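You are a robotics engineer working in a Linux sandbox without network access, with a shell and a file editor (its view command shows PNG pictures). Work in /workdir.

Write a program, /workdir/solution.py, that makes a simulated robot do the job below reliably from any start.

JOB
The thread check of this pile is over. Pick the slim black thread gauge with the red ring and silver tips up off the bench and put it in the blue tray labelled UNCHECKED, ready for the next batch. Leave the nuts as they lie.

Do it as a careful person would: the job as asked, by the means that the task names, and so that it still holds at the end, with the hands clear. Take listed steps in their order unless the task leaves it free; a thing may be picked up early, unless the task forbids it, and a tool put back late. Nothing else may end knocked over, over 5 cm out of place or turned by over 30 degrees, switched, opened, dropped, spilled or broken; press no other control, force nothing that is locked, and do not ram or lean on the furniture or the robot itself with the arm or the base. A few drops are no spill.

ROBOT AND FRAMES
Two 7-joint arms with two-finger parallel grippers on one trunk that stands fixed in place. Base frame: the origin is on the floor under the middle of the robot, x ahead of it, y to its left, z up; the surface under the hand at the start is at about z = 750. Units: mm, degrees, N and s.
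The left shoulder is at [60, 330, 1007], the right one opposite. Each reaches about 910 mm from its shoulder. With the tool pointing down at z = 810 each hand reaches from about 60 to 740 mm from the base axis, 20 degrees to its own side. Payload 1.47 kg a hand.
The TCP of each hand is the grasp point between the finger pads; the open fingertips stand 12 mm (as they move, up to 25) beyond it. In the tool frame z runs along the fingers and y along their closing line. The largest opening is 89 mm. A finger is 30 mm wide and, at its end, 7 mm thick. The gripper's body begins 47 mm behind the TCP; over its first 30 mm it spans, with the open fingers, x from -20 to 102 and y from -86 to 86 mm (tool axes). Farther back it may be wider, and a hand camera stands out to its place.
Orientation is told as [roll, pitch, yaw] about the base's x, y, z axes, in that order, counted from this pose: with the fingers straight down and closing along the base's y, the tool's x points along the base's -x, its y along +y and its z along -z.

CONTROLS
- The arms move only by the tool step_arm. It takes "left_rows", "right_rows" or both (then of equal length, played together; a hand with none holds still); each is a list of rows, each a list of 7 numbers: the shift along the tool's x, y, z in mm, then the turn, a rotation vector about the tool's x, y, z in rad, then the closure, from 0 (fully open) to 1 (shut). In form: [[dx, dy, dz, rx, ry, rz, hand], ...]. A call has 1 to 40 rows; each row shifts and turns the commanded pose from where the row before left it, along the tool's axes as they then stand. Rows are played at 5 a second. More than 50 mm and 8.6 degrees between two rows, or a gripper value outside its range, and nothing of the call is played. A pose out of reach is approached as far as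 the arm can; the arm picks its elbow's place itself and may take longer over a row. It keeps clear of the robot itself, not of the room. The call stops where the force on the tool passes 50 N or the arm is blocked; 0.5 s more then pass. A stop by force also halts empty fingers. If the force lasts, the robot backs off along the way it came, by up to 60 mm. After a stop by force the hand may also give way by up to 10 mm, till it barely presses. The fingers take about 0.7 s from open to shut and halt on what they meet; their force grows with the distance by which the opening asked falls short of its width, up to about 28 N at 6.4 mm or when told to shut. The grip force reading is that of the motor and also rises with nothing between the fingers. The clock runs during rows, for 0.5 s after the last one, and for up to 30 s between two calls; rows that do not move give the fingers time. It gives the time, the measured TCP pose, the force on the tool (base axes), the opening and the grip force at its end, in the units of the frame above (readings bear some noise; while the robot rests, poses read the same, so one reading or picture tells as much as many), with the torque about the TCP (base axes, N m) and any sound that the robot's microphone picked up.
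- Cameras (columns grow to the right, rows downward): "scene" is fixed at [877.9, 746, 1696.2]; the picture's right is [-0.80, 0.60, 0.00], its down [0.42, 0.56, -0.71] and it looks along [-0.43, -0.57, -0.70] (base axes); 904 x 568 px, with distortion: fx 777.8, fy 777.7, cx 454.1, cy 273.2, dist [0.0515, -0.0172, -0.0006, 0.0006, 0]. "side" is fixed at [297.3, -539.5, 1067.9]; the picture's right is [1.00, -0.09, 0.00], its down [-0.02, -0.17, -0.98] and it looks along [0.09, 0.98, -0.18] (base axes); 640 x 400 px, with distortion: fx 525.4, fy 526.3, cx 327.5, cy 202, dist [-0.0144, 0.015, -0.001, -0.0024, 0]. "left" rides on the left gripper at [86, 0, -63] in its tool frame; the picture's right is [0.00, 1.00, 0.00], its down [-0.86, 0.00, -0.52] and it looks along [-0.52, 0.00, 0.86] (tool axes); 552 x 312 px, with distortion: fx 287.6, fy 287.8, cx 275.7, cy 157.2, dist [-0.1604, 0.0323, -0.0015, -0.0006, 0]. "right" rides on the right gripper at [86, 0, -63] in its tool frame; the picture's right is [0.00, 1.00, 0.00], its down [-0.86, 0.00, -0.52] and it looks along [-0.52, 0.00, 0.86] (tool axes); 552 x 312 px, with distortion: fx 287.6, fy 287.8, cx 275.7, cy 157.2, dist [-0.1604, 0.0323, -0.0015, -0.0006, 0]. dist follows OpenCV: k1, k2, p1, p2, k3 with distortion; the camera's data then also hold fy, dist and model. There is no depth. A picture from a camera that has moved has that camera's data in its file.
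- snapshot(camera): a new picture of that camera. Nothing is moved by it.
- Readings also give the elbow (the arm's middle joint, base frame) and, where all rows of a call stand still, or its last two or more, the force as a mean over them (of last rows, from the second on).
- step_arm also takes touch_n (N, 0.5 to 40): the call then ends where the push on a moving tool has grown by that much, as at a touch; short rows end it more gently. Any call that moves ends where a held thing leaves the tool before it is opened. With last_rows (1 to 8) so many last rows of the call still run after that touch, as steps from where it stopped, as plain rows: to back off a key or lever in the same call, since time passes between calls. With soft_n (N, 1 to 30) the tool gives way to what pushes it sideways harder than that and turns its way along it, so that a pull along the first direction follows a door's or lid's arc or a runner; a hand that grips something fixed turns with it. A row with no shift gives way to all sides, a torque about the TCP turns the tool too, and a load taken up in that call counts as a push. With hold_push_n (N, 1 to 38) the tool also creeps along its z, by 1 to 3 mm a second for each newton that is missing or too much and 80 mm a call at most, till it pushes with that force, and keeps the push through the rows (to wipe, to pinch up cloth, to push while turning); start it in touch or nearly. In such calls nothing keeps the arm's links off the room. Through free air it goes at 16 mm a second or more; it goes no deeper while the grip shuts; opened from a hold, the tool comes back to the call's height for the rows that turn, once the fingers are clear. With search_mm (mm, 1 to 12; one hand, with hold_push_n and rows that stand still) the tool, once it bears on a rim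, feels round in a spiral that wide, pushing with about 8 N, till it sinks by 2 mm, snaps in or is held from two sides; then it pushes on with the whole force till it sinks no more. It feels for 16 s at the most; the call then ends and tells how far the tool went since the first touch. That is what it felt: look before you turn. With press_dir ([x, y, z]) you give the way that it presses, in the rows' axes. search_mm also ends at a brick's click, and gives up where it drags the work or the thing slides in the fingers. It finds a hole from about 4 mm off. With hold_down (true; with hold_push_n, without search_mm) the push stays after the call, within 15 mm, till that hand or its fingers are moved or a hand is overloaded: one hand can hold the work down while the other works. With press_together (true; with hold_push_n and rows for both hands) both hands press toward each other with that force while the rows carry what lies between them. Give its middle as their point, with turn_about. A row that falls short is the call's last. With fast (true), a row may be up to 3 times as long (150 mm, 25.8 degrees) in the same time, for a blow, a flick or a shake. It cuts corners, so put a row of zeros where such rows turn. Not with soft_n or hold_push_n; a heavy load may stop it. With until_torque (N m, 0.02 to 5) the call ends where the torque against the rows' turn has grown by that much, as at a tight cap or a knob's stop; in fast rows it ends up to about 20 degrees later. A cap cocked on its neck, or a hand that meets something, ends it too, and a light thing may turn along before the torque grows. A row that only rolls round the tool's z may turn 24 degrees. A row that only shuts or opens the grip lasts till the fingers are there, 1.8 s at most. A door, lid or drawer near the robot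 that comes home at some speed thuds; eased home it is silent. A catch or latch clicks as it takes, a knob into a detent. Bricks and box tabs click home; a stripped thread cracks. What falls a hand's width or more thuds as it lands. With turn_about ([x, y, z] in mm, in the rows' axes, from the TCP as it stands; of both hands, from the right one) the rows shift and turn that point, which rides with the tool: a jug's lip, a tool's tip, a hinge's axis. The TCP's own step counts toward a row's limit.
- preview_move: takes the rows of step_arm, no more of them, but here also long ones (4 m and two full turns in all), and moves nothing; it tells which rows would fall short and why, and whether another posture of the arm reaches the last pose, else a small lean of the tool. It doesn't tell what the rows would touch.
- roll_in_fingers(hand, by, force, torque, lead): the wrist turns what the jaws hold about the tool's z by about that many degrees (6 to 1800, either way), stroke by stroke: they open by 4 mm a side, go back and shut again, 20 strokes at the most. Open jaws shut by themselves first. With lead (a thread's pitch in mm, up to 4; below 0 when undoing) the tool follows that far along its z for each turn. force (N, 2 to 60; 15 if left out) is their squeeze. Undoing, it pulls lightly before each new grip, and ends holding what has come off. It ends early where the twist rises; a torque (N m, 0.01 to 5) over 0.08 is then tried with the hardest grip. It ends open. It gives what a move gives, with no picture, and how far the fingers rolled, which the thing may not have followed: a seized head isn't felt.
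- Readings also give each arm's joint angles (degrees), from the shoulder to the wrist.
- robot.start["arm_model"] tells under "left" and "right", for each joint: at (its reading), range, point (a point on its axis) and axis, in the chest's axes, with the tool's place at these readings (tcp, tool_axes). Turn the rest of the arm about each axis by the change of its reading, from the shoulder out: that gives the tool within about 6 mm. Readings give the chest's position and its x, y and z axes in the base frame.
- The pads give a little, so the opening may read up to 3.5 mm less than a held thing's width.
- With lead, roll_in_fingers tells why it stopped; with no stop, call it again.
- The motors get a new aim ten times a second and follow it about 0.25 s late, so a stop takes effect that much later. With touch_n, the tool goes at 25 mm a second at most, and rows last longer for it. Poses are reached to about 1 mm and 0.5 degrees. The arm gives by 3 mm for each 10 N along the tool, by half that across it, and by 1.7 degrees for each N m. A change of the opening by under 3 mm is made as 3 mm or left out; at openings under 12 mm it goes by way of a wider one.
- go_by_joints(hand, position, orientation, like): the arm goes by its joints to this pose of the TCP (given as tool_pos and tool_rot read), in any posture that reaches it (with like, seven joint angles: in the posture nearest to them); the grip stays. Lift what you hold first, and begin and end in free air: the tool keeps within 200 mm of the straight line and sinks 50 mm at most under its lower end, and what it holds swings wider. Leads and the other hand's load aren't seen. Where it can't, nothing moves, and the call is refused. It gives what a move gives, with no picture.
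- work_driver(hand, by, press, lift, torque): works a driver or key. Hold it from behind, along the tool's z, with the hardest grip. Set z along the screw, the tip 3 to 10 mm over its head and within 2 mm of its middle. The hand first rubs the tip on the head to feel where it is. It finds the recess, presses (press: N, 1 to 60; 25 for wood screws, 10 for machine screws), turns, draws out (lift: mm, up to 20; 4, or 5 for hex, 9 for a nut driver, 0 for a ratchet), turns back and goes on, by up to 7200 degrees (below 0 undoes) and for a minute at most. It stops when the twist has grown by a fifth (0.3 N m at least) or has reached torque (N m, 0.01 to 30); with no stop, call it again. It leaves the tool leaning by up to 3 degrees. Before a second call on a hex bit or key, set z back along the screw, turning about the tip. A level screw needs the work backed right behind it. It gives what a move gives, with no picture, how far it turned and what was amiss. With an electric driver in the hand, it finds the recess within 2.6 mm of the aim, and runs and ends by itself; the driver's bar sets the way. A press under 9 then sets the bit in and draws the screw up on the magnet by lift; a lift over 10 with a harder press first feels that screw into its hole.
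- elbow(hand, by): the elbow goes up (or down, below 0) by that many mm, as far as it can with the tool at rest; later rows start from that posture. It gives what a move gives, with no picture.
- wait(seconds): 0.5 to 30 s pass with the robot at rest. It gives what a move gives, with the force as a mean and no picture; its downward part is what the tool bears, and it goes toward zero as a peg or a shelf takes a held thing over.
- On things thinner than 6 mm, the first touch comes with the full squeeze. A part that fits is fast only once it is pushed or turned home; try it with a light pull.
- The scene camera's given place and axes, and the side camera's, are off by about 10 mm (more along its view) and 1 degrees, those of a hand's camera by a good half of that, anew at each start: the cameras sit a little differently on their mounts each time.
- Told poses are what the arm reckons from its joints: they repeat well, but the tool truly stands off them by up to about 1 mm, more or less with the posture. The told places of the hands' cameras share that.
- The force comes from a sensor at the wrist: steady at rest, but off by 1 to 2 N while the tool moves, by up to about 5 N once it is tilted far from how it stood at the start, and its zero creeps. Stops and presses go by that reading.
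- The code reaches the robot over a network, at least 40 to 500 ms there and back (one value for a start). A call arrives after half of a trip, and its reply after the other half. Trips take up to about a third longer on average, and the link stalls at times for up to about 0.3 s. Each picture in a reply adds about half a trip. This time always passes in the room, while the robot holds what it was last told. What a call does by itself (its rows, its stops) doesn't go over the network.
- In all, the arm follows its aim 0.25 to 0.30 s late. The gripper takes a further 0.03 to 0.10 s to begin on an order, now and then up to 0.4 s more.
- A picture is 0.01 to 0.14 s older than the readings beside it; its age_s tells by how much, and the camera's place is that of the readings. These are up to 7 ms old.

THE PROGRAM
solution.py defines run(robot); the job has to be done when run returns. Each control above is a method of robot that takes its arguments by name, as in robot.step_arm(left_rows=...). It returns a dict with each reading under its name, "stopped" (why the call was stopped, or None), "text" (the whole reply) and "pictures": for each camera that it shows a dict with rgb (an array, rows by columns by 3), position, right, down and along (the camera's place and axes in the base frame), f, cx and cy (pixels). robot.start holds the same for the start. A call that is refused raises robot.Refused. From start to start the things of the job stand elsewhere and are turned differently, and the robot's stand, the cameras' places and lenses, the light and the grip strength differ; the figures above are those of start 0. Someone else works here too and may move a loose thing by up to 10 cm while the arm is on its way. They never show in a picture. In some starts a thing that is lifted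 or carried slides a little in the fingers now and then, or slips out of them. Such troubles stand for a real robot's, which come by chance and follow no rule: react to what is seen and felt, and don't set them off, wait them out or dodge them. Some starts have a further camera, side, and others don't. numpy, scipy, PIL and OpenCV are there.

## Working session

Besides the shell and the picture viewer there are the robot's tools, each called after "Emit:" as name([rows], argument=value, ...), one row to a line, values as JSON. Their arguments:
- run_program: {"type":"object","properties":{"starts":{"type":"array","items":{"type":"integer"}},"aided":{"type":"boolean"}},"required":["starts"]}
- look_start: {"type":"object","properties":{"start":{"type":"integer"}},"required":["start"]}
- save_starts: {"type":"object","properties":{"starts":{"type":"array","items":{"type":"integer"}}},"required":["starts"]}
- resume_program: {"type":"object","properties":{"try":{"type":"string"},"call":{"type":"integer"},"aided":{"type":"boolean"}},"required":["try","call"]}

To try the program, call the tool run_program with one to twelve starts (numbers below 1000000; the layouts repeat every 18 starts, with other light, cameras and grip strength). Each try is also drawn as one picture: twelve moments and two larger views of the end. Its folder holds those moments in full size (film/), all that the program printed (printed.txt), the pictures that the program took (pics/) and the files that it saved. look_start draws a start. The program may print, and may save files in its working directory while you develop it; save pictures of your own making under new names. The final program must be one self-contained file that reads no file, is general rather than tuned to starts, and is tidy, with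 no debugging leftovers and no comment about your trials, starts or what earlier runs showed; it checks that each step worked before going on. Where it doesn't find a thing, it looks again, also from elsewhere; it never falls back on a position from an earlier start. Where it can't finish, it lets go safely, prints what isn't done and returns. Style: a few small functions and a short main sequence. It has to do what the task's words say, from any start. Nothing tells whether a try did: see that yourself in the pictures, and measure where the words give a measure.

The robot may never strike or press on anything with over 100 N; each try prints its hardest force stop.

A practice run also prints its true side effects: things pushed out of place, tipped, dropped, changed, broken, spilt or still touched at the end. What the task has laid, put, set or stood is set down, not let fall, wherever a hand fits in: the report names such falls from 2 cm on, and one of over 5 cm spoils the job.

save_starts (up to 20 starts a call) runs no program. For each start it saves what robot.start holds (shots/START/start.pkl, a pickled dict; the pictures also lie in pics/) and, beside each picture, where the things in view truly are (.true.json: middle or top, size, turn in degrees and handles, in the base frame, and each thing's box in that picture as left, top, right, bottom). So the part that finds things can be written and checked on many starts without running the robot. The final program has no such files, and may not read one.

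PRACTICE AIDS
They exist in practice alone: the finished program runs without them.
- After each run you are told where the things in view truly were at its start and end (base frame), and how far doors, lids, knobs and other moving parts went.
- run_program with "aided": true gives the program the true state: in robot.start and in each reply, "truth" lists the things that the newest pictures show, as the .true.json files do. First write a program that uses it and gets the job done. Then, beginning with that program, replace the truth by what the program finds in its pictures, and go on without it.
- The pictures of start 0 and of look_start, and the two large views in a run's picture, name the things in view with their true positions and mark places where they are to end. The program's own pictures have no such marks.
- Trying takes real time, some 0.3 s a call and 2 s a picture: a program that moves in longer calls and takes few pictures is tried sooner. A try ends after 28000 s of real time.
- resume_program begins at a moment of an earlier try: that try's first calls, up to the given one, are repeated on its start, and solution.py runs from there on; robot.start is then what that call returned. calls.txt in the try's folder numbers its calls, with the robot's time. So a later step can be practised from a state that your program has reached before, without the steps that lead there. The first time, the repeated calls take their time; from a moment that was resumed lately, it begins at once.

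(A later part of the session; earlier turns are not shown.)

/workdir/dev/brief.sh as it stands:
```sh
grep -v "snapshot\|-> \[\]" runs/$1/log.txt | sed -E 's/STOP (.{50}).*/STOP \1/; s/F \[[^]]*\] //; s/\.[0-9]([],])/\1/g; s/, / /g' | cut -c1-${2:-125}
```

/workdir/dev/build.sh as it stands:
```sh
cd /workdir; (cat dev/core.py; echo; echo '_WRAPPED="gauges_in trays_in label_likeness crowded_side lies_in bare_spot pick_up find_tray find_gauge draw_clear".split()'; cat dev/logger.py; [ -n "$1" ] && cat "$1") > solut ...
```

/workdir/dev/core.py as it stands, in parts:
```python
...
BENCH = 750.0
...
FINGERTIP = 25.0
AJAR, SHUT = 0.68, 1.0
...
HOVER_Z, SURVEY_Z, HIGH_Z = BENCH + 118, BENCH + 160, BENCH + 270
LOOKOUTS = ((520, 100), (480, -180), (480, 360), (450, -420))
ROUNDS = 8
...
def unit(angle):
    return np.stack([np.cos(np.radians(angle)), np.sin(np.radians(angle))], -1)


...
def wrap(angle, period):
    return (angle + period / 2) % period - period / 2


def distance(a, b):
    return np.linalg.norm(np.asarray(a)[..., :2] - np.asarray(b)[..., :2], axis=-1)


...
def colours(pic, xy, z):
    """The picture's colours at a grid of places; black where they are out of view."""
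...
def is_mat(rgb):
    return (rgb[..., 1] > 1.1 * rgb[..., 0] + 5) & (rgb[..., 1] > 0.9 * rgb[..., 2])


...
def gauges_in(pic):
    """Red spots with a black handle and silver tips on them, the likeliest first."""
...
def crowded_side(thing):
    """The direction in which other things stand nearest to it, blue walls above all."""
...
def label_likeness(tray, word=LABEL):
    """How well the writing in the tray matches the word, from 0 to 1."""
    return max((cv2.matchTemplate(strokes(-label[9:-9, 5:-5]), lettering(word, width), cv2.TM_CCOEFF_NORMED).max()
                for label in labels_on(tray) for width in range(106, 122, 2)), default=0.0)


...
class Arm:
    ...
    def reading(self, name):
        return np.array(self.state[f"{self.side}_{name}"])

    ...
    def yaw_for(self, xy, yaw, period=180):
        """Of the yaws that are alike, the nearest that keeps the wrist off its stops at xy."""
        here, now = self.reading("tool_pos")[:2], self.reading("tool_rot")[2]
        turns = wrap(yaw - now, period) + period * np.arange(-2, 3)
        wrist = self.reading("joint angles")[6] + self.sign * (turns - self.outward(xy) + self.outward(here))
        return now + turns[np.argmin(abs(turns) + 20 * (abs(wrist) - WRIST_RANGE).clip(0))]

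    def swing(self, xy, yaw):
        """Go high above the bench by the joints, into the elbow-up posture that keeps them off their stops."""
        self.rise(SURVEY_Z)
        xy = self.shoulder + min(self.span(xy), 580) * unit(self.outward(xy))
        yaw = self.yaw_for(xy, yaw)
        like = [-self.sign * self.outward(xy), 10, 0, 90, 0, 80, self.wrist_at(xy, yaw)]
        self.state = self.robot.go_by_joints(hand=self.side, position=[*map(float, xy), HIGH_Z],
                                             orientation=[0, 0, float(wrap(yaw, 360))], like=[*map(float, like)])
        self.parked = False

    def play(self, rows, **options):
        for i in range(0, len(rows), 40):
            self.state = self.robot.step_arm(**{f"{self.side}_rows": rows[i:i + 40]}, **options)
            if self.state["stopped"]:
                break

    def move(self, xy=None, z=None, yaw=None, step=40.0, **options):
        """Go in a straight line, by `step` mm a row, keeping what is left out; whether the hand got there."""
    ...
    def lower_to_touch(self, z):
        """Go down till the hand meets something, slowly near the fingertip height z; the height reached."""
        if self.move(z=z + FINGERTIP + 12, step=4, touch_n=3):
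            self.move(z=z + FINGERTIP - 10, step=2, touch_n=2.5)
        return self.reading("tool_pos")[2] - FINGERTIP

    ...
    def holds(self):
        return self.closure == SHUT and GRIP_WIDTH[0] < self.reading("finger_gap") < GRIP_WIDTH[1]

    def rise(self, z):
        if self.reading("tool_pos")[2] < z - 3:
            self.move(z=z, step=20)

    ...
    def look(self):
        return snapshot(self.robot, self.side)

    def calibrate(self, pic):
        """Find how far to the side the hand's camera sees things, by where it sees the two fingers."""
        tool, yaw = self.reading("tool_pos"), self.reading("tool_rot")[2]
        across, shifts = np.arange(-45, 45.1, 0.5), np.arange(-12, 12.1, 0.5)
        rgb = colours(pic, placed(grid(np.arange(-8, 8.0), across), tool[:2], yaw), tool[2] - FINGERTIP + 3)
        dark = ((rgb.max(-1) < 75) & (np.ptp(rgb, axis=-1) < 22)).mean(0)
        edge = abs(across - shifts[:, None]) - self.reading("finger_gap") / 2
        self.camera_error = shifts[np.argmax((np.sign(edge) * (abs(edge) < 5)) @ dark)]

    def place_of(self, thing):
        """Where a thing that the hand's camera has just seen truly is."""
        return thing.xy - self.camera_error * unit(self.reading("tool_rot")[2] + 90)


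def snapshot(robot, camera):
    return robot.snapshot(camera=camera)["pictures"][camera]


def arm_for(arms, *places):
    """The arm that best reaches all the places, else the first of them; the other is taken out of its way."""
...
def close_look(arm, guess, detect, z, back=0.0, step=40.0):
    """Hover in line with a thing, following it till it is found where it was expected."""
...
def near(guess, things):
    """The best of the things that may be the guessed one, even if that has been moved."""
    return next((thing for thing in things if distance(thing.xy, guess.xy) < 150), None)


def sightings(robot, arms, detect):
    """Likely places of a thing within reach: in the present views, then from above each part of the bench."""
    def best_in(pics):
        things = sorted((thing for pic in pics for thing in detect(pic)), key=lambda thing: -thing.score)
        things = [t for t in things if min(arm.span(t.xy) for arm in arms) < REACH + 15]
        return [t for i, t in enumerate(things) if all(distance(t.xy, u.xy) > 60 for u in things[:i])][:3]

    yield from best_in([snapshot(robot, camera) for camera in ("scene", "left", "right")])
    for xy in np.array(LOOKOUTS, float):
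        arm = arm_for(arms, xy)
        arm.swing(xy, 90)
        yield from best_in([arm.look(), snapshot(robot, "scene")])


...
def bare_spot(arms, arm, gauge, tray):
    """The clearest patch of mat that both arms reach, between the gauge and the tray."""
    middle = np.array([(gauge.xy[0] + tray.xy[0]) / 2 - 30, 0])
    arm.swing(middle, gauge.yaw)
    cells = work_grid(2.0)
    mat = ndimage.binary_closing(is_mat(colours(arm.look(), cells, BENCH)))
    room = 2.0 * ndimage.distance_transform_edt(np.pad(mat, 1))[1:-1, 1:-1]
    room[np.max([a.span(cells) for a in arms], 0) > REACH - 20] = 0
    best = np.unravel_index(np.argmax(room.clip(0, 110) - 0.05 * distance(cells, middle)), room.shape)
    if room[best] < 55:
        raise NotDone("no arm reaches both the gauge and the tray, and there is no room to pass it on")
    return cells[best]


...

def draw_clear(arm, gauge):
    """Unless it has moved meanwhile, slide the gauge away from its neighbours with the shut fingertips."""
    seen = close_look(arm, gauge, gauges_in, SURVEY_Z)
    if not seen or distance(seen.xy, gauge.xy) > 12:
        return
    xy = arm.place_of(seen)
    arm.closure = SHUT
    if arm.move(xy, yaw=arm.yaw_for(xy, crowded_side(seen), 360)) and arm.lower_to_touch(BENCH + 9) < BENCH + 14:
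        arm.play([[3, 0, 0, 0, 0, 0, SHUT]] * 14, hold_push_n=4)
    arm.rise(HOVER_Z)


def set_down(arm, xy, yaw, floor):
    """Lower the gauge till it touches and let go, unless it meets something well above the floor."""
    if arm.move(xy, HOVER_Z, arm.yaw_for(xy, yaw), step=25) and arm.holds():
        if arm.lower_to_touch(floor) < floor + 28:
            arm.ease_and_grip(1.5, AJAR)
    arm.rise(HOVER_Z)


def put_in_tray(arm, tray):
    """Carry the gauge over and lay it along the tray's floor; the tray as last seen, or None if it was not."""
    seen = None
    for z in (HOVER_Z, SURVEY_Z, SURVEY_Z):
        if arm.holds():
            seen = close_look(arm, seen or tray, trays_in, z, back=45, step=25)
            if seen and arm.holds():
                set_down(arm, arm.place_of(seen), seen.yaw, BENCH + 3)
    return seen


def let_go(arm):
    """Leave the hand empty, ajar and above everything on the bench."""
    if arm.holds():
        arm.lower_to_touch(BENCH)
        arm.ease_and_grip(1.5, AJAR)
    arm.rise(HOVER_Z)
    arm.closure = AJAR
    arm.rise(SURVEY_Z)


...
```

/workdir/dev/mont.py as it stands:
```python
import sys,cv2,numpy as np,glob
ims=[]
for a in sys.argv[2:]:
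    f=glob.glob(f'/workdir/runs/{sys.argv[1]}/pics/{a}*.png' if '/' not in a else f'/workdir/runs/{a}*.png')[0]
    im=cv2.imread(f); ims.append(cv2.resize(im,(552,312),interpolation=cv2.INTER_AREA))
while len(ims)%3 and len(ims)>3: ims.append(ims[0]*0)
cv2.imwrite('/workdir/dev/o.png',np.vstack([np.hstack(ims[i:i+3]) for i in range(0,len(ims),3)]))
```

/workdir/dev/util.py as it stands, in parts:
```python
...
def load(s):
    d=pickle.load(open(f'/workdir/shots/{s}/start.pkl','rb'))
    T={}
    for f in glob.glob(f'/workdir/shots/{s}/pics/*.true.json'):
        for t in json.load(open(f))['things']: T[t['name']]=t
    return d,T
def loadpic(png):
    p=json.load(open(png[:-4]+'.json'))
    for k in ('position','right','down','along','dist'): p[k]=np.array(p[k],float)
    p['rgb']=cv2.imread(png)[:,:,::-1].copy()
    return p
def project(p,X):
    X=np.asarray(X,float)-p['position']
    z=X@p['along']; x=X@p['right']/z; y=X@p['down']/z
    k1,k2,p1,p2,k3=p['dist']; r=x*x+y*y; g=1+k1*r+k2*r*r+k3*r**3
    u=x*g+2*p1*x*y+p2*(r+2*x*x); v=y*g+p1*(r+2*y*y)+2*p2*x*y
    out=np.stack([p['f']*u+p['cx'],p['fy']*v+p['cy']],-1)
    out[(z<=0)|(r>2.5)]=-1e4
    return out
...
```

```bash
cd /workdir && python dev/mont.py 011_start1 024 028 036 011_start5/pics/031 011_start5/pics/048 011_start5/pics/074
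```

```text
(no output)
```

View /workdir/dev/o.png

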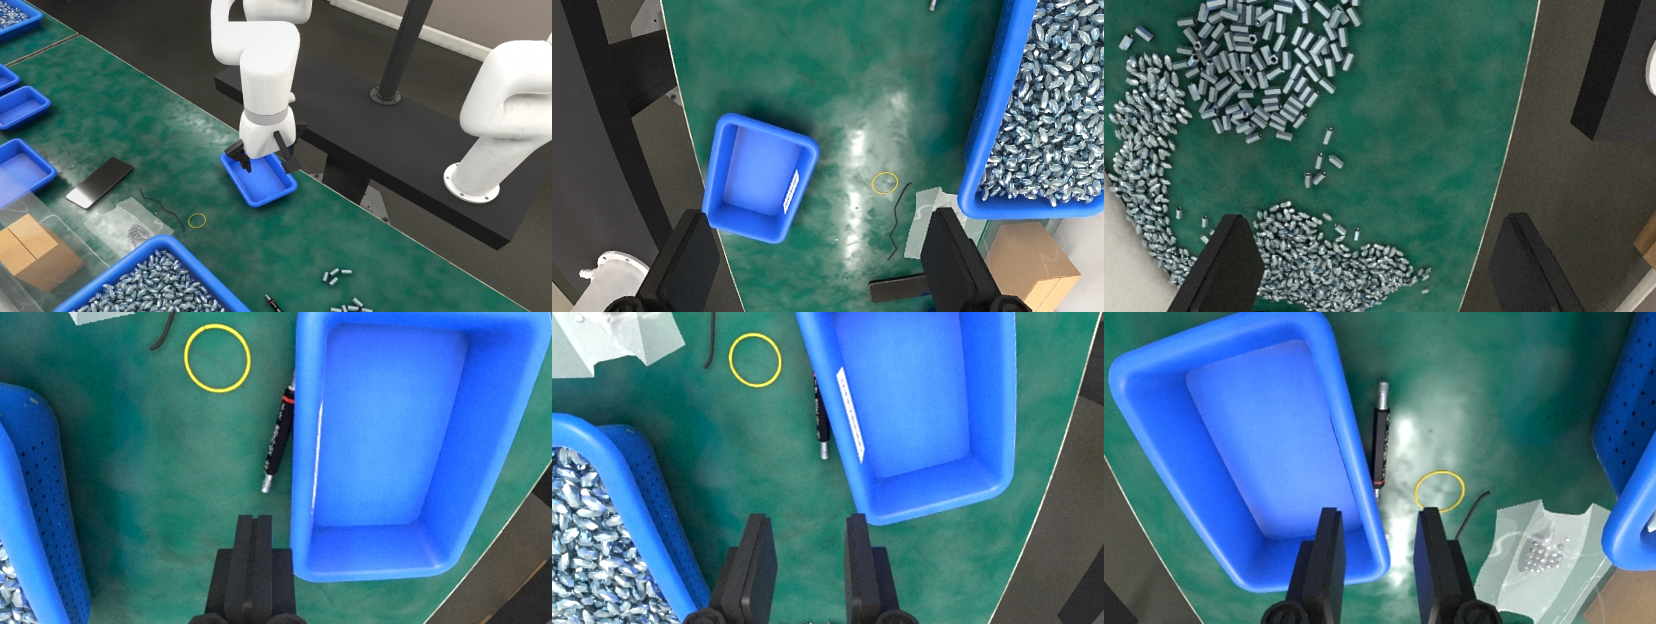

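```bash
cd /workdir && python - <<'E'
s=open('dev/core.py').read()
s=s.replace('LOOKOUTS = ((520, 100), (480, -180), (480, 360), (450, -420))','LOOKOUTS = ((590, 130), (560, -120), (400, -160), (420, 100), (520, 380), (500, -400))')
s=s.replace('''        self.state = self.robot.go_by_joints(hand=self.side, position=[*map(float, xy), HIGH_Z],
                                             orientation=[0, 0, float(wrap(yaw, 360))], like=[*map(float, like)])
''','''        try:
            self.state = self.robot.go_by_joints(hand=self.side, position=[*map(float, xy), HIGH_Z],
                                                 orientation=[0, 0, float(wrap(yaw, 360))], like=[*map(float, like)])
        except self.robot.Refused:
            self.move(xy, HIGH_Z, yaw)
''')
s=s.replace('''    def calibrate(''','''    def survey(self, xy):
        """A picture from high above, with this place in its middle."""
        yaw = self.yaw_for(xy, 90)
        self.swing(xy - 85 * unit(yaw), yaw)
        return self.look()

    def calibrate(''')
s=s.replace('''        arm = arm_for(arms, xy)
        arm.swing(xy, 90)
        yield from best_in([arm.look(), snapshot(robot, "scene")])''','''        yield from best_in([arm_for(arms, xy).survey(xy), snapshot(robot, "scene")])''')
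s=s.replace('''    arm.swing(middle, gauge.yaw)
''','').replace('is_mat(colours(arm.look(), cells, BENCH))','is_mat(colours(arm.survey(middle), cells, BENCH))')
a=s.index('def draw_clear'); b=s.index('def set_down')
s=s[:a]+'''def draw_clear(arm, gauge):
    """Unless it has moved meanwhile, reach in from the free side and slide the gauge out under the fingertips."""
    seen = close_look(arm, gauge, gauges_in, SURVEY_Z)
    if not seen or distance(seen.xy, gauge.xy) > 12:
        return
    xy, facing = arm.place_of(seen), crowded_side(seen)
    arm.closure = SHUT
    if (arm.move(xy - 28 * unit(facing), yaw=arm.yaw_for(xy, facing, 360))
            and arm.move(z=BENCH + 16 + FINGERTIP, step=4, touch_n=3)):
        arm.move(xy - 4 * unit(facing), step=3, touch_n=5)
        arm.lower_to_touch(BENCH + 9)
        arm.play([[3, 0, 0, 0, 0, 0, SHUT]] * 14, hold_push_n=4)
    arm.rise(HOVER_Z)


'''+s[b:]
a=s.index('def put_in_tray'); b=s.index('def let_go')
s=s[:a]+'''def put_in_tray(arm, tray):
    """Carry the gauge over and lay it along the tray's floor; the tray as last seen, or None if it is lost."""
    for z in (HOVER_Z, SURVEY_Z, SURVEY_Z):
        seen = arm.holds() and close_look(arm, tray, trays_in, z, back=45, step=25)
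        if seen:
            tray = seen
            set_down(arm, arm.place_of(tray), tray.yaw, BENCH + 3)
    return None if arm.holds() else tray


'''+s[b:]
s=s.replace('''        if self.move(z=z + FINGERTIP + 12, step=4, touch_n=3):
''','''        near = z + FINGERTIP + 12
        if self.reading("tool_pos")[2] < near or self.move(z=near, step=4, touch_n=3):
'''.replace('near','close'))
open('dev/core.py','w').write(s)
s=open('dev/x_inject.py').read()
s=s.replace('_N = int(re.findall(r"start(\\d+)", os.getcwd())[-1])','_N = int(re.findall(r"start(\\d+)", "start0" + os.getcwd())[-1])')
open('dev/x_inject.py','w').write(s)
E
cat dev/x_inject.py > dev/x_a.py; cat >> dev/x_a.py <<'E'
_CASES = {1: ("push", 60, 75), 5: ("drop", 0, 78, 0), 7: ("push", -10, 54), 9: ("drop", 95, 0, 0), 10: ("drop", 0, 66, 90), 12: ("drop", 0, 70, 10)}
E
bash dev/build.sh dev/x_a.py
```

```text
(no output)
```

Emit:
run_program(starts=[1,5,7,9,10,12], aided=true)

```text
start 1: the program ran to its end; ended at 132 s after 68 calls; force stops 0; side effects: none; picture: runs/012_start1/film.png
truly, at the start (base frame, mm): thread gauge middle [576.0, 123.0, 754.0], turned 168.0 degrees; unchecked nuts tray middle [392.0, -70.0, 772.0], turned -111.0 degrees; yellow rubber band middle [572.0, -93.0, 751.0]; black cord middle [599.0, -179.0, 751.0]; clear bag of steel balls middle [681.0, -184.0, 762.0]; coupling nut middle [462.0, 234.0, 754.0], turned 38.0 degrees; coupling nut middle [478.0, 215.0, 754.0], turned 75.0 degrees; coupling nut middle [498.0, 208.0, 755.0], turned 110.0 degrees; coupling nut middle [496.0, 226.0, 754.0], turned 82.0 degrees; coupling nut middle [501.0, 286.0, 754.0], turned 174.0 degrees; coupling nut middle [516.0, 285.0, 754.0], turned 33.0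 degrees; coupling nut middle [530.0, 276.0, 755.0], turned 145.0 degrees; coupling nut middle [541.0, 262.0, 754.0], turned 30.0 degrees; coupling nut middle [521.0, 307.0, 763.0], turned -34.0 degrees; mobile phone middle [645.0, -350.0, 754.0], turned -80.0 degrees; coupling nut middle [504.0, 307.0, 754.0], turned 29.0 degrees
truly, at the end (base frame, mm): thread gauge middle [392.0, -69.0, 758.0], turned 159.0 degrees; unchecked nuts tray middle [392.0, -70.0, 772.0], turned -111.0 degrees; yellow rubber band middle [572.0, -93.0, 751.0]; black cord middle [599.0, -179.0, 751.0]; coupling nut middle [498.0, 208.0, 755.0], turned 110.0 degrees; coupling nut middle [478.0, 215.0, 754.0], turned 75.0 degrees; clear bag of steel balls middle [681.0, -184.0, 762.0]; coupling nut middle [462.0, 234.0, 754.0], turned 38.0 degrees; coupling nut middle [496.0, 226.0, 754.0], turned 82.0 degrees; reject tray middle [640.0, -720.0, 772.0], turned -90.0 degrees; coupling nut middle [541.0, 262.0, 754.0], turned 30.0 degrees; mobile phone middle [645.0, -350.0, 754.0], turned -80.0 degrees; coupling nut middle [530.0, 276.0, 755.0], turned 145.0 degrees; coupling nut middle [501.0, 286.0, 754.0], turned 174.0 degrees; coupling nut middle [516.0, 285.0, 754.0], turned 33.0 degrees; coupling nut middle [581.0, 257.0, 755.0], turned 128.0 degrees
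ok

start 5: the program ran to its end; ended at 97 s after 53 calls; force stops 0; side effects: none; picture: runs/012_start5/film.png
truly, at the start (base frame, mm): thread gauge middle [676.0, 123.0, 754.0], turned 168.0 degrees; unchecked nuts tray middle [560.0, -62.0, 772.0], turned -79.0 degrees; coupling nut middle [562.0, 234.0, 754.0], turned 38.0 degrees; coupling nut middle [578.0, 215.0, 754.0], turned 75.0 degrees; coupling nut middle [596.0, 226.0, 754.0], turned 82.0 degrees; coupling nut middle [598.0, 208.0, 755.0], turned 110.0 degrees; coupling nut middle [601.0, 286.0, 754.0], turned 174.0 degrees; coupling nut middle [604.0, 307.0, 754.0], turned 29.0 degrees; coupling nut middle [622.0, 307.0, 763.0], turned -35.0 degrees; coupling nut middle [616.0, 285.0, 754.0], turned 33.0 degrees; coupling nut middle [617.0, 305.0, 755.0], turned 34.0 degrees; coupling nut middle [630.0, 276.0, 755.0], turned 145.0 degrees; coupling nut middle [616.0, 328.0, 754.0], turned 5.0 degrees; coupling nut middle [641.0, 262.0, 754.0], turned 30.0 degrees; coupling nut middle [612.0, 354.0, 755.0], turned -25.0 degrees; coupling nut middle [636.0, 299.0, 754.0], turned -135.0 degrees
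truly, at the end (base frame, mm): thread gauge middle [559.0, -60.0, 758.0], turned -168.0 degrees; unchecked nuts tray middle [560.0, -62.0, 772.0], turned -79.0 degrees; yellow rubber band middle [672.0, -93.0, 751.0]; black cord middle [699.0, -179.0, 751.0]; clear bag of steel balls middle [781.0, -185.0, 762.0]; coupling nut middle [598.0, 208.0, 755.0], turned 110.0 degrees; coupling nut middle [578.0, 215.0, 754.0], turned 75.0 degrees; coupling nut middle [596.0, 226.0, 754.0], turned 82.0 degrees; coupling nut middle [562.0, 234.0, 754.0], turned 38.0 degrees; coupling nut middle [614.0, 626.0, 754.0], turned 170.0 degrees; coupling nut middle [641.0, 262.0, 754.0], turned 30.0 degrees; parts basket middle [878.0, 67.0, 793.0], turned -93.0 degrees; coupling nut middle [681.0, 256.0, 755.0], turned 128.0 degrees; coupling nut middle [630.0, 276.0, 755.0], turned 145.0 degrees; coupling nut middle [659.0, 271.0, 755.0], turned 10.0 degrees; coupling nut middle [640.0, 615.0, 754.0], turned -141.0 degrees
truly, parts that move: small carton front flap turns from 0 (shut) to 170 (open) degrees: -0 at the start, -0 to -0 on the way, -0 at the end
ok

start 7: the program ran to its end; ended at 118 s after 66 calls; force stops 0; side effects: none; picture: runs/012_start7/film.png
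truly, at the start (base frame, mm): thread gauge middle [576.0, 73.0, 754.0], turned 168.0 degrees; unchecked nuts tray middle [433.0, -205.0, 772.0], turned -104.0 degrees; coupling nut middle [478.0, 165.0, 754.0], turned 75.0 degrees; coupling nut middle [498.0, 158.0, 755.0], turned 110.0 degrees; coupling nut middle [462.0, 184.0, 754.0], turned 38.0 degrees; coupling nut middle [496.0, 176.0, 754.0], turned 82.0 degrees; coupling nut middle [541.0, 212.0, 754.0], turned 30.0 degrees; coupling nut middle [501.0, 236.0, 754.0], turned 174.0 degrees; coupling nut middle [530.0, 226.0, 755.0], turned 145.0 degrees; coupling nut middle [516.0, 235.0, 754.0], turned 33.0 degrees; coupling nut middle [522.0, 257.0, 763.0], turned -35.0 degrees; coupling nut middle [547.0, 229.0, 754.0], turned -171.0 degrees; coupling nut middle [559.0, 221.0, 755.0], turned 10.0 degrees; coupling nut middle [557.0, 241.0, 763.0], turned 34.0 degrees; coupling nut middle [504.0, 257.0, 754.0], turned 29.0 degrees; coupling nut middle [581.0, 206.0, 755.0], turned 128.0 degrees
truly, at the end (base frame, mm): thread gauge middle [432.0, -206.0, 758.0], turned 169.0 degrees; unchecked nuts tray middle [433.0, -205.0, 772.0], turned -104.0 degrees; yellow rubber band middle [572.0, -143.0, 751.0]; black cord middle [599.0, -229.0, 751.0]; clear bag of steel balls middle [681.0, -235.0, 762.0]; coupling nut middle [514.0, 576.0, 754.0], turned 170.0 degrees; coupling nut middle [540.0, 565.0, 754.0], turned -141.0 degrees; mobile phone middle [645.0, -400.0, 754.0], turned -80.0 degrees; coupling nut middle [536.0, 437.0, 754.0], turned -136.0 degrees; coupling nut middle [561.0, 464.0, 754.0], turned 135.0 degrees; coupling nut middle [578.0, 468.0, 754.0], turned 171.0 degrees; coupling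 nut middle [558.0, 436.0, 754.0], turned 162.0 degrees; coupling nut middle [543.0, 399.0, 754.0], turned 157.0 degrees; small carton front flap middle [810.0, -291.0, 871.0], turned to -0.0 degrees (shut 0.0, open 170.0); coupling nut middle [498.0, 158.0, 755.0], turned 110.0 degrees; coupling nut middle [576.0, 376.0, 755.0], turned -44.0 degrees
truly, parts that move: small carton front flap turns from 0 (shut) to 170 (open) degrees: -0 at the start, -0 to -0 on the way, -0 at the end; small carton back flap turns from 0 (shut) to 170 (open) degrees: -0 at the start, -0 to -0 on the way, -0 at the end
ok

start 9: the program ran to its end; ended at 61 s after 52 calls; force stops 0; side effects: gauge on the floor; gauge was dropped, not set down; picture: runs/012_start9/film.png
truly, at the start (base frame, mm): thread gauge middle [626.0, 123.0, 754.0], turned 168.0 degrees; unchecked nuts tray middle [426.0, -155.0, 772.0], turned 88.0 degrees; coupling nut middle [512.0, 234.0, 754.0], turned 38.0 degrees; coupling nut middle [528.0, 215.0, 754.0], turned 75.0 degrees; coupling nut middle [548.0, 208.0, 755.0], turned 110.0 degrees; coupling nut middle [546.0, 226.0, 754.0], turned 82.0 degrees; coupling nut middle [551.0, 286.0, 754.0], turned 174.0 degrees; coupling nut middle [566.0, 285.0, 754.0], turned 33.0 degrees; coupling nut middle [580.0, 276.0, 755.0], turned 145.0 degrees; coupling nut middle [572.0, 307.0, 763.0], turned -35.0 degrees; coupling nut middle [554.0, 307.0, 754.0], turned 29.0 degrees; coupling nut middle [591.0, 262.0, 754.0], turned 30.0 degrees; coupling nut middle [567.0, 305.0, 755.0], turned 34.0 degrees; coupling nut middle [597.0, 279.0, 754.0], turned -171.0 degrees; coupling nut middle [607.0, 291.0, 763.0], turned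 34.0 degrees; coupling nut middle [586.0, 299.0, 754.0], turned -135.0 degrees
truly, at the end (base frame, mm): thread gauge middle [203.0, 213.0, 4.0], turned 100.0 degrees; unchecked nuts tray middle [426.0, -155.0, 772.0], turned 88.0 degrees; coupling nut middle [564.0, 626.0, 754.0], turned 170.0 degrees; mobile phone middle [695.0, -350.0, 754.0], turned -80.0 degrees; black cord middle [649.0, -179.0, 751.0]; coupling nut middle [586.0, 487.0, 754.0], turned -136.0 degrees; coupling nut middle [608.0, 486.0, 754.0], turned 162.0 degrees; yellow rubber band middle [622.0, -93.0, 751.0]; coupling nut middle [628.0, 518.0, 754.0], turned 171.0 degrees; coupling nut middle [593.0, 449.0, 754.0], turned 157.0 degrees; clear bag of steel balls middle [731.0, -185.0, 762.0]; small carton front flap middle [860.0, -241.0, 871.0], turned to -0.0 degrees (shut 0.0, open 170.0); coupling nut middle [588.0, 382.0, 755.0], turned 44.0 degrees; coupling nut middle [626.0, 426.0, 755.0], turned -44.0 degrees; coupling nut middle [607.0, 398.0, 754.0], turned -40.0 degrees; coupling nut middle [562.0, 354.0, 755.0], turned -25.0 degrees
truly, parts that move: small carton front flap turns from 0 (shut) to 170 (open) degrees: -0 at the start, -0 to -0 on the way, -0 at the end
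the gauge was not found within reach

start 10: the program ran to its end; ended at 88 s after 57 calls; force stops 0; side effects: none; picture: runs/012_start10/film.png
truly, at the start (base frame, mm): thread gauge middle [626.0, 123.0, 754.0], turned 168.0 degrees; unchecked nuts tray middle [443.0, -192.0, 772.0], turned 62.0 degrees; coupling nut middle [528.0, 215.0, 754.0], turned 75.0 degrees; coupling nut middle [548.0, 208.0, 755.0], turned 110.0 degrees; coupling nut middle [512.0, 234.0, 754.0], turned 38.0 degrees; coupling nut middle [546.0, 226.0, 754.0], turned 82.0 degrees; coupling nut middle [591.0, 262.0, 754.0], turned 30.0 degrees; coupling nut middle [551.0, 286.0, 754.0], turned 174.0 degrees; coupling nut middle [580.0, 276.0, 755.0], turned 145.0 degrees; coupling nut middle [566.0, 285.0, 754.0], turned 33.0 degrees; coupling nut middle [571.0, 307.0, 763.0], turned -34.0 degrees; coupling nut middle [597.0, 279.0, 754.0], turned -171.0 degrees; coupling nut middle [609.0, 272.0, 755.0], turned 10.0 degrees; coupling nut middle [607.0, 291.0, 763.0], turned 34.0 degrees; coupling nut middle [554.0, 307.0, 754.0], turned 29.0 degrees; coupling nut middle [631.0, 257.0, 755.0], turned 128.0 degrees
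truly, at the end (base frame, mm): thread gauge middle [449.0, -116.0, 758.0], turned 153.0 degrees; unchecked nuts tray middle [450.0, -115.0, 772.0], turned 62.0 degrees; yellow rubber band middle [622.0, -93.0, 751.0]; black cord middle [649.0, -179.0, 751.0]; coupling nut middle [564.0, 626.0, 754.0], turned 170.0 degrees; clear bag of steel balls middle [731.0, -184.0, 762.0]; coupling nut middle [590.0, 616.0, 754.0], turned -141.0 degrees; coupling nut middle [586.0, 487.0, 754.0], turned -136.0 degrees; coupling nut middle [548.0, 208.0, 755.0], turned 110.0 degrees; coupling nut middle [611.0, 514.0, 754.0], turned 135.0 degrees; coupling nut middle [528.0, 215.0, 754.0], turned 75.0 degrees; coupling nut middle [608.0, 487.0, 754.0], turned 162.0 degrees; coupling nut middle [628.0, 518.0, 754.0], turned 171.0 degrees; coupling nut middle [593.0, 449.0, 754.0], turned 157.0 degrees; coupling nut middle [512.0, 234.0, 754.0], turned 38.0 degrees; coupling nut middle [546.0, 226.0, 754.0], turned 82.0 degrees
truly, parts that move: small carton front flap turns from 0 (shut) to 170 (open) degrees: -0 at the start, -0 to -0 on the way, -0 at the end; small carton back flap turns from 0 (shut) to 170 (open) degrees: -0 at the start, -0 to -0 on the way, -0 at the end
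ok

start 12: the program ran to its end; ended at 68 s after 55 calls; force stops 0; side effects: none; picture: runs/012_start12/film.png
truly, at the start (base frame, mm): thread gauge middle [626.0, 173.0, 754.0], turned 168.0 degrees; unchecked nuts tray middle [438.0, -8.0, 772.0], turned 174.0 degrees; coupling nut middle [572.0, 357.0, 763.0], turned -35.0 degrees; coupling nut middle [551.0, 336.0, 754.0], turned 174.0 degrees; coupling nut middle [554.0, 357.0, 754.0], turned 29.0 degrees; coupling nut middle [512.0, 284.0, 754.0], turned 38.0 degrees; coupling nut middle [567.0, 355.0, 755.0], turned 34.0 degrees; coupling nut middle [566.0, 335.0, 754.0], turned 33.0 degrees; coupling nut middle [590.0, 384.0, 764.0], turned 137.0 degrees; coupling nut middle [566.0, 378.0, 754.0], turned 5.0 degrees; coupling nut middle [546.0, 276.0, 754.0], turned 82.0 degrees; coupling nut middle [607.0, 341.0, 763.0], turned 34.0 degrees; coupling nut middle [528.0, 265.0, 754.0], turned 75.0 degrees; coupling nut middle [580.0, 326.0, 755.0], turned 145.0 degrees; coupling nut middle [580.0, 371.0, 755.0], turned -158.0 degrees; coupling nut middle [562.0, 404.0, 755.0], turned -25.0 degrees
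truly, at the end (base frame, mm): thread gauge middle [440.0, -11.0, 758.0], turned 84.0 degrees; unchecked nuts tray middle [438.0, -9.0, 772.0], turned 174.0 degrees; yellow rubber band middle [622.0, -43.0, 751.0]; black cord middle [649.0, -129.0, 751.0]; coupling nut middle [528.0, 265.0, 754.0], turned 75.0 degrees; coupling nut middle [548.0, 258.0, 755.0], turned 110.0 degrees; coupling nut middle [512.0, 284.0, 754.0], turned 38.0 degrees; coupling nut middle [546.0, 276.0, 754.0], turned 82.0 degrees; clear bag of steel balls middle [731.0, -135.0, 762.0]; coupling nut middle [591.0, 312.0, 754.0], turned 30.0 degrees; coupling nut middle [551.0, 336.0, 754.0], turned 174.0 degrees; coupling nut middle [580.0, 326.0, 755.0], turned 145.0 degrees; coupling nut middle [566.0, 335.0, 754.0], turned 33.0 degrees; reject tray middle [690.0, -670.0, 772.0], turned -90.0 degrees; coupling nut middle [631.0, 306.0, 755.0], turned 128.0 degrees; coupling nut middle [609.0, 321.0, 755.0], turned 10.0 degrees
ok
```

```bash
cd /workdir && grep -H "DROPPED\|STAGED\|crowded" runs/012_*/log.txt | cut -c10-
```

```text
start1/log.txt:STAGED [612.0, 184.0, 754.0]
start1/log.txt:   crowded_side -> 0.98
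start10/log.txt:DROPPED ([517.0, -287.0, 754.0], 140.0, 90) tray [443.0, -192.0, 772.0] 62.0
start12/log.txt:DROPPED ([462.0, 140.0, 754.0], 57.0, 90) tray [438.0, -8.0, 772.0] 174.0
start5/log.txt:DROPPED ([655.0, -43.0, 754.0], -169.0, 90) tray [560.0, -62.0, 772.0] -79.0
start7/log.txt:STAGED [628.0, 65.0, 754.0]
start7/log.txt:   crowded_side -> -4.36
start9/log.txt:DROPPED ([203.0, 213.0, 4.0], 100.0, 90) tray [426.0, -155.0, 772.0] 88.0
```

```bash
cd /workdir && for r in 011_start4 012_start10; do echo == $r; bash dev/brief.sh $r 110 | grep -v "truth thread" | sed -n '/DROPPED/,$p' | grep -B7 -A7 "truth unch" | head -36; done
```

```text
== 011_start4
   gauges_in -> [T(0.46 [444.3  22] 272)]
60.5 right 1 [444 22 910] [0 -0 -88] gap 88.7 J [40 13 2 110 -1 57 -48] 
   gauges_in -> [T(0.48 [443.9  21] 272)]
   find_gauge -> [right T(0.48 [443.9  21] 272)]
   trays_in -> [T(0.92 [461. -67.] 24)]
   lies_in -> False
62.5 right 2 [443 21 867] [0 0 -87] gap 28.8 J [40 16 3 114 -1 50 -49] 
      truth unchecked nuts tray ([464 -99 772] -156 0)
      truth unchecked nuts tray ([461 -139 772] -156 0)
   gauges_in -> [T(0.79 [444.  25.] 272)]
64.0 right 1 [450 25 866] [0 -0 -88] gap 28.8 J [40 18 3 112 -1 51 -48] 
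68.8 right 20 [451 25 787] [0 0 -88] gap 28.8 J [39 26 3 115 -2 40 -48] 
71.2 right 12 [450 25 775] [0 0 -88] gap 28.8 J [39 27 3 115 -2 38 -48] STOP stopped in row 8 (right hand): th
73.6 right 6 [450 25 776] [0 0 -88] gap 10.5 J [39 27 3 115 -2 38 -48] 
75.3 right 5 [450 25 868] [0 -0 -88] gap 10.5 J [39 17 4 112 -2 51 -48] 
   pick_up -> True
77.9 right 9 [511 -54 867] [0 0 -155] gap 10.5 J [38 18 -7 112 3 51 5] 
   trays_in -> [T(0.54 [ 470. -133.] 24)]
80.0 right 3 [510 -114 867] [-0 -0 -155] gap 10.5 J [34 13 -9 119 3 49 0] 
   trays_in -> [T(0.74 [ 467. -136.] 24)]
82.0 right 2 [469 -141 868] [-0 0 -156] gap 10.5 J [34 4 -9 129 1 46 0] 
86.7 right 20 [470 -141 790] [0 -0 -156] gap 10.5 J [33 14 -8 132 4 34 -2] 
89.0 right 12 [470 -141 779] [0 -0 -156] gap 10.5 J [32 16 -8 132 4 32 -2] STOP stopped in row 8 (right hand):
      truth unchecked nuts tray ([461 -138 772] -156 0)
91.4 right 6 [470 -141 781] [0 -0 -156] gap 27.9 J [32 15 -8 132 4 33 -2] 
93.1 right 5 [469 -141 867] [0 0 -156] gap 27.9 J [33 4 -8 130 1 46 0] 
94.5 right 3 [470 -142 910] [0 -0 -156] gap 27.9 J [32 0 -8 126 0 54 1] 
   gauges_in -> [T(0.75 [ 461.8 -169] 203)]
   gauges_in -> [T(0.83 [ 467.6 -142] 204)]
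96.7 right 1 [467 -141 909] [0 0 -156] gap 27.9 J [33 0 -8 127 0 53 1] 
   gauges_in -> [T(0.87 [ 468.1 -141] 204)]
== 012_start10
   find_gauge -> [right T(0.88 [ 515.1 -286] 229)]
   trays_in -> [T(0.66 [ 434. -196.] 60)]
   lies_in -> False
55.5 right 2 [515 -285 868] [-0 0 -130] gap 28.8 J [2 5 4 128 0 47 -44] 
   gauges_in -> [T(0.80 [ 515.7 -285] 229)]
56.7 right 1 [517 -288 868] [0 0 -130] gap 28.8 J [2 5 4 128 -1 46 -43] 
61.6 right 21 [517 -288 786] [0 0 -130] gap 28.8 J [6 15 0 131 0 33 -44] 
      truth unchecked nuts tray ([450 -115 772] 62 0)
63.9 right 11 [518 -288 774] [-0 0 -130] gap 28.8 J [5 17 0 131 0 32 -44] STOP stopped in row 8 (right hand): 
66.2 right 6 [517 -288 776] [-0 0 -130] gap 10.5 J [5 17 0 131 0 32 -44] 
67.9 right 5 [516 -288 868] [-0 -0 -130] gap 10.5 J [5 6 0 127 0 47 -44] 
   pick_up -> True
69.8 right 6 [461 -152 867] [0 0 -117] gap 10.5 J [14 2 10 132 -1 45 -38] 
   trays_in -> [T(0.58 [ 443. -121.] 63)]
71.8 right 3 [464 -81 867] [0 0 -117] gap 10.5 J [19 8 13 124 -3 48 -29] 
```

```bash
cd /workdir && cat > dev/t6.py <<'E'
import sys,glob,re; sys.path.insert(0,'dev')
from util import load,loadpic
import numpy as np, core as V, cv2
from multiprocessing import Pool
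# observed colour variation of tray rim / mat in hand cameras
rows=[]
for s in sorted(map(int,__import__('os').listdir('shots'))):
    d,T=load(s)
    for c in ('left','right','scene'):
        im=d['pictures'][c]['rgb'].astype(float).reshape(-1,3)
        b=im[(im[:,2]-im[:,1]>25)&(im[:,2]>im[:,0]*1.6)]; m=im[V.is_mat(im)]
        if len(b)>3000 and len(m)>3000: rows.append([*np.median(b,0),np.percentile(b[:,2]-b[:,1],30),*np.median(m,0)])
R=np.array(rows); np.set_printoptions(suppress=True,precision=0)
print(len(R)); print(np.percentile(R,[0,2,10,50,90,98,100],axis=0))
E
python dev/t6.py; echo; grep -h "find_gauge" runs/0{07,09,11,12}_*/log.txt | sed -E 's/.*T\(([0-9.]+).*/\1/' | sort -n | head -12 | tr '\n' ' '
```

```text
168
[[ 27.  70. 146.  44.  24.  67.  57.]
 [ 30.  77. 166.  50.  26.  70.  61.]
 [ 36.  86. 189.  64.  32.  82.  71.]
 [ 49. 106. 222.  81.  42. 101.  87.]
 [ 63. 124. 245. 102.  50. 123. 106.]
 [ 76. 137. 252. 109.  53. 130. 114.]
 [ 83. 147. 253. 115.  59. 139. 120.]]

0.48 0.50 0.52 0.52 0.54 0.54 0.55 0.56 0.60 0.63 0.64 0.65 
```

```bash
cd /workdir && cat > dev/t7.py <<'E'
import sys,glob,re,os,pickle; sys.path.insert(0,'dev')
from util import load,loadpic
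import numpy as np, core as V, cv2
from multiprocessing import Pool
if len(sys.argv)>2: exec(open(sys.argv[2]).read())
P={'base':lambda a:a,'dark':lambda a:a*.7,'bright':lambda a:a*1.35,'warm':lambda a:a*[1.12,1,.86],'cool':lambda a:a*[.88,1,1.14],'green':lambda a:a*[.93,1.08,.93],
   'blur':lambda a:cv2.GaussianBlur(a,(0,0),1.1),'noise':lambda a:a+np.random.default_rng(0).normal(0,7,a.shape)}
def pert(p,k): return dict(p,rgb=P[k](p['rgb'].astype(np.float32)).clip(0,255).astype(np.uint8))
def job(f):
    p=loadpic(f); out=[]
    if p['position'][2]>1000: return out
    fw=p['along'][:2]/np.linalg.norm(p['along'][:2]); tcp=p['position'][:2]+86*fw
    kind=sys.argv[1]
    det=V.gauges_in if kind=='gauge' else V.trays_in
    aim=tcp+(0 if kind=='gauge' else 45)*fw
    b=[t for t in det(p) if V.distance(t.xy,aim)<25]
    if not b or kind=='label' and p['position'][2]<960: return out
    for k in P:
        q=pert(p,k); t=V.near(b[0],det(q))
        if kind=='label': out.append((k,V.label_likeness(t) if t else 0,0,f))
        else: out.append((k,t.score if t else 0,V.distance(t.xy,b[0].xy) if t else 0,f))
    return out
fs=[f for f in sorted(glob.glob('runs/00[679]_*/pics/*.png')) if 'scene' not in f and 'side' not in f and '000_' not in f]
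R=sum(Pool(2).map(job,fs),[])
for k in P:
    r=[x for x in R if x[0]==k]; w=min(r,key=lambda x:x[1])
    print(k,len(r),np.percentile([x[1] for x in r],[0,2,5,10,50]).round(2),'err',np.percentile([x[2] for x in r],[50,95,100]).round(1),w[3][5:])
E
cat > dev/v1.py <<'E'
V.blueness=lambda rgb: np.clip(((rgb[...,2]-rgb[...,1])/(rgb[...,2]+rgb[...,1]+60)-0.13)/0.05,-1,1)
E
nproc; (time python dev/t7.py tray; python dev/t7.py tray dev/v1.py; python dev/t7.py label) 2>&1 | grep -v "^$\|user\|sys"
```

```text
2
base 74 [0.45 0.53 0.58 0.6  0.87] err [0. 0. 0.] 009_start3011/pics/030_left.png
dark 74 [0.44 0.53 0.58 0.62 0.82] err [0.  3.  9.5] 009_start3011/pics/030_left.png
bright 74 [0.38 0.41 0.47 0.52 0.72] err [ 1.5  7.3 12.4] 009_start3011/pics/030_left.png
warm 74 [0.43 0.53 0.55 0.58 0.79] err [0.  3.  9.5] 009_start3011/pics/030_left.png
cool 74 [0.48 0.53 0.58 0.6  0.85] err [0.  3.  4.2] 009_start3011/pics/030_left.png
green 74 [0.44 0.54 0.57 0.6  0.8 ] err [0.  3.  9.5] 009_start3011/pics/030_left.png
blur 74 [0.46 0.53 0.58 0.61 0.89] err [0. 0. 0.] 009_start3011/pics/030_left.png
noise 74 [0.45 0.53 0.58 0.61 0.86] err [0. 0. 0.] 009_start3011/pics/030_left.png
real	3m3.344s
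base 74 [0.44 0.52 0.57 0.62 0.79] err [0. 0. 0.] 009_start3011/pics/030_left.png
dark 74 [0.44 0.53 0.57 0.61 0.8 ] err [0.  3.  6.7] 009_start3011/pics/030_left.png
bright 74 [0.   0.17 0.42 0.44 0.61] err [ 4.2 10.8 13.4] 007_start6014/pics/030_left.png
warm 74 [0.4  0.42 0.45 0.48 0.72] err [3.  6.7 6.7] 007_start6014/pics/030_left.png
cool 74 [0.45 0.52 0.56 0.61 0.79] err [0.  3.  4.2] 009_start3011/pics/030_left.png
green 74 [0.41 0.43 0.46 0.49 0.73] err [3.  6.7 6.7] 007_start6014/pics/030_left.png
blur 74 [0.44 0.53 0.57 0.62 0.79] err [0. 0. 3.] 009_start3011/pics/030_left.png
noise 74 [0.44 0.53 0.56 0.61 0.78] err [0. 1. 3.] 009_start3011/pics/030_left.png
base 52 [0.24 0.29 0.46 0.5  0.58] err [0. 0. 0.] 006_start21/pics/080_right.png
dark 52 [0.18 0.25 0.46 0.5  0.59] err [0. 0. 0.] 006_start21/pics/080_right.png
bright 52 [0.26 0.26 0.27 0.34 0.53] err [0. 0. 0.] 006_start28/pics/040_right.png
warm 52 [0.31 0.32 0.34 0.47 0.58] err [0. 0. 0.] 006_start21/pics/080_right.png
cool 52 [0.14 0.15 0.17 0.44 0.56] err [0. 0. 0.] 006_start29/pics/016_right.png
green 52 [0.24 0.3  0.47 0.49 0.58] err [0. 0. 0.] 006_start21/pics/080_right.png
blur 52 [0.29 0.35 0.35 0.36 0.43] err [0. 0. 0.] 006_start21/pics/083_right.png
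noise 52 [0.4  0.41 0.44 0.45 0.57] err [0. 0. 0.] 006_start21/pics/083_right.png
```

```bash
cd /workdir && time python dev/t7.py gauge
```

```text
base 102 [0.52 0.56 0.61 0.67 0.8 ] err [0. 0. 0.] 006_start21/pics/076_right.png
dark 102 [0.   0.41 0.49 0.51 0.7 ] err [0.5 1.4 1.9] 007_start12023/pics/022_left.png
bright 102 [0.   0.01 0.42 0.45 0.66] err [0.4 1.8 6.3] 006_start28/pics/045_right.png
warm 102 [0.55 0.57 0.61 0.67 0.8 ] err [0.2 0.8 1.2] 006_start21/pics/076_right.png
cool 102 [0.   0.01 0.46 0.54 0.77] err [0.2 0.8 1.2] 006_start21/pics/076_right.png
green 102 [0.   0.49 0.57 0.66 0.8 ] err [0.1 0.4 1.1] 006_start21/pics/078_right.png
blur 102 [0.54 0.58 0.63 0.68 0.81] err [0.2 0.5 1. ] 006_start21/pics/076_right.png
noise 102 [0.52 0.55 0.6  0.68 0.8 ] err [0.1 0.7 1.3] 006_start21/pics/076_right.png
real	1m9.446s
user	2m0.923s
sys	0m5.742s
```

```bash
cd /workdir && python - <<'E'
import sys,os,pickle; sys.path.insert(0,'dev')
from util import load
import numpy as np, core as V
A={}
for s in sorted(map(int,os.listdir('shots'))):
    d,T=load(s); g=np.array(T['thread gauge']['centre'])
    for n,t in T.items():
        if 'nut' not in n and n not in A: A[n]=(np.array(t['centre'])-g*[1,1,0],t.get('size'),t.get('yaw'),t.get('foot_top_z'))
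for n,v in A.items(): print(n,v)
R=[r for r in pickle.load(open('dev/trays.pkl','rb')) if r[0]=='wide']
sh=np.array([[60,330],[60,-330]])
m=[]
for s in sorted({r[1] for r in R}):
    c=[r for r in R if r[1]==s and V.distance(sh,r[4].xy).min()<715]
    m.append((round(max(r[4].score for r in c if r[3]),2),round(max([r[4].score for r in c if not r[3]],default=0),2),s))
print(np.array(sorted(m))[:5].tolist(),[tuple(map(float,x)) for x in m if x[1]>0])
E
grep -h "tall clear\|basket\|carton" runs/007_start7016/pics/*.json | head -3 | cut -c1-600; ls runs/007_start7016/pics | head -5
```

```text
thread gauge (array([  0.,   0., 754.]), [10.0, 9.0, 89.0], 168.0, [750.0, 759.0])
yellow rubber band (array([  -4., -216.,  751.]), None, None, None)
black cord (array([  23., -302.,  751.]), None, None, None)
clear bag of steel balls (array([ 105., -307.,  762.]), None, None, None)
mobile phone (array([  69., -473.,  754.]), [73.0, 152.0, 9.0], -80.0, [750.0, 759.0])
small carton front flap (array([ 234., -363.,  871.]), None, None, None)
tall clear plastic bag (array([ 254., -358.,  900.]), None, None, None)
small carton back flap (array([ 274., -363.,  871.]), None, None, None)
small brown carton (array([ 254., -363.,  811.]), [105.0, 80.0, 118.0], -90.0, [751.0, 870.0])
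pass tray (array([ 194., -633.,  772.]), [186.0, 156.0, 45.0], -90.0, [750.0, 795.0])
[[0.6000000238418579, 0.5099999904632568, 37.0], [0.800000011920929, 0.0, 100053.0], [0.8500000238418579, 0.0, 20.0], [0.8500000238418579, 0.0, 100050.0], [0.8500000238418579, 0.4000000059604645, 36.0]] [(0.9300000071525574, 0.4099999964237213, 0.0), (0.9800000190734863, 0.47999998927116394, 1.0), (0.949999988079071, 0.4099999964237213, 2.0), (0.949999988079071, 0.41999998688697815, 7.0), (0.9700000286102295, 0.4300000071525574, 8.0), (0.9399999976158142, 0.36000001430511475, 9.0), (0.9200000166893005, 0.3700000047683716, 10.0), (0.9100000262260437, 0.46000000834465027, 12.0), (0.9200000166893005, 0.4000000059604645, 16.0), (0.9399999976158142, 0.44999998807907104, 18.0), (0.9399999976158142, 0.3799999952316284, 19.0), (0.9300000071525574, 0.41999998688697815, 25.0), (0.9800000190734863, 0.41999998688697815, 30.0), (0.9200000166893005, 0.3700000047683716, 34.0), (0.8500000238418579, 0.4000000059604645, 36.0), (0.6000000238418579, 0.5099999904632568, 37.0), (0.9700000286102295, 0.4300000071525574, 100038.0), (0.8899999856948853, 0.3799999952316284, 100042.0), (0.9599999785423279, 0.4300000071525574, 100043.0), (0.949999988079071, 0.5600000023841858, 100044.0), (0.9700000286102295, 0.4099999964237213, 100045.0), (0.8899999856948853, 0.3799999952316284, 100046.0), (0.9100000262260437, 0.4399999976158142, 100048.0), (0.9300000071525574, 0.4300000071525574, 100051.0)]
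000_left.json
000_left.png
000_right.json
000_right.png
000_scene.json
```

```bash
cd /workdir && cat > dev/t8.py <<'E'
import sys,os; sys.path.insert(0,'dev')
from util import load,project
import numpy as np, core as V
from multiprocessing import Pool
def job(s):
    d,T=load(s); g=np.array(T['thread gauge']['centre']); out=[]
    for c in ('scene','left','right'):
        p=d['pictures'][c]; p={**p,**{k:np.array(p[k]) for k in ('position','right','down','along','dist')}}
        uv=project(p,g+np.outer([-45,45],[*V.unit(78),0])); h,w=p['rgb'].shape[:2]
        vis=(uv>3).all() and (uv<[w-3,h-3]).all()
        G=V.gauges_in(p); t=[x for x in G if V.distance(x.xy,g)<60]
        out.append((s,c,vis,np.linalg.norm(g-p['position']),t[0].score if t else 0,len(G)-len(t)))
    return out
R=sum(Pool(2).map(job,sorted(map(int,os.listdir('shots')))),[])
sc=[r for r in R if r[1]=='scene']; print('scene',[(r[0],bool(r[2]),round(float(r[4]),2)) for r in sorted(sc,key=lambda r:r[4])[:10]])
print('hand',[(int(r[3]),round(float(r[4]),2)) for r in sorted(R,key=lambda r:r[3]) if r[1]!='scene' and r[2]][:60])
print('false',sum(r[5] for r in R))
E
python dev/t8.py
```

```text
scene [(37, True, 0.51), (4, True, 0.54), (100050, True, 0.56), (100049, True, 0.56), (6, True, 0.56), (13, True, 0.59), (25, True, 0.59), (100046, True, 0.59), (31, True, 0.59), (100051, True, 0.6)]
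hand [(383, 0.63), (392, 0.81), (402, 0.62), (417, 0.63), (421, 0.57), (423, 0.57), (424, 0.59), (434, 0.56), (438, 0.54), (439, 0.53), (442, 0.58), (445, 0.67), (452, 0.54), (458, 0.58), (461, 0.55), (461, 0.6), (462, 0.72), (464, 0.6), (467, 0.52), (468, 0.69), (474, 0.67), (474, 0.6), (476, 0.63), (479, 0.68), (481, 0.61), (481, 0.77), (482, 0.63), (482, 0.67), (482, 0.57), (483, 0.53), (485, 0.6), (486, 0.57), (487, 0.62), (491, 0.6), (493, 0.68), (494, 0.73), (497, 0.66), (497, 0.59), (499, 0.69), (500, 0.59), (503, 0.58), (503, 0.54), (504, 0.59), (507, 0.51), (508, 0.54), (509, 0.46), (513, 0.0), (514, 0.61), (516, 0.7), (517, 0.67), (520, 0.54), (521, 0.56), (522, 0.53), (531, 0.54), (532, 0.7), (535, 0.69), (535, 0.64), (536, 0.49), (540, 0.63), (541, 0.48)]
false 0
```

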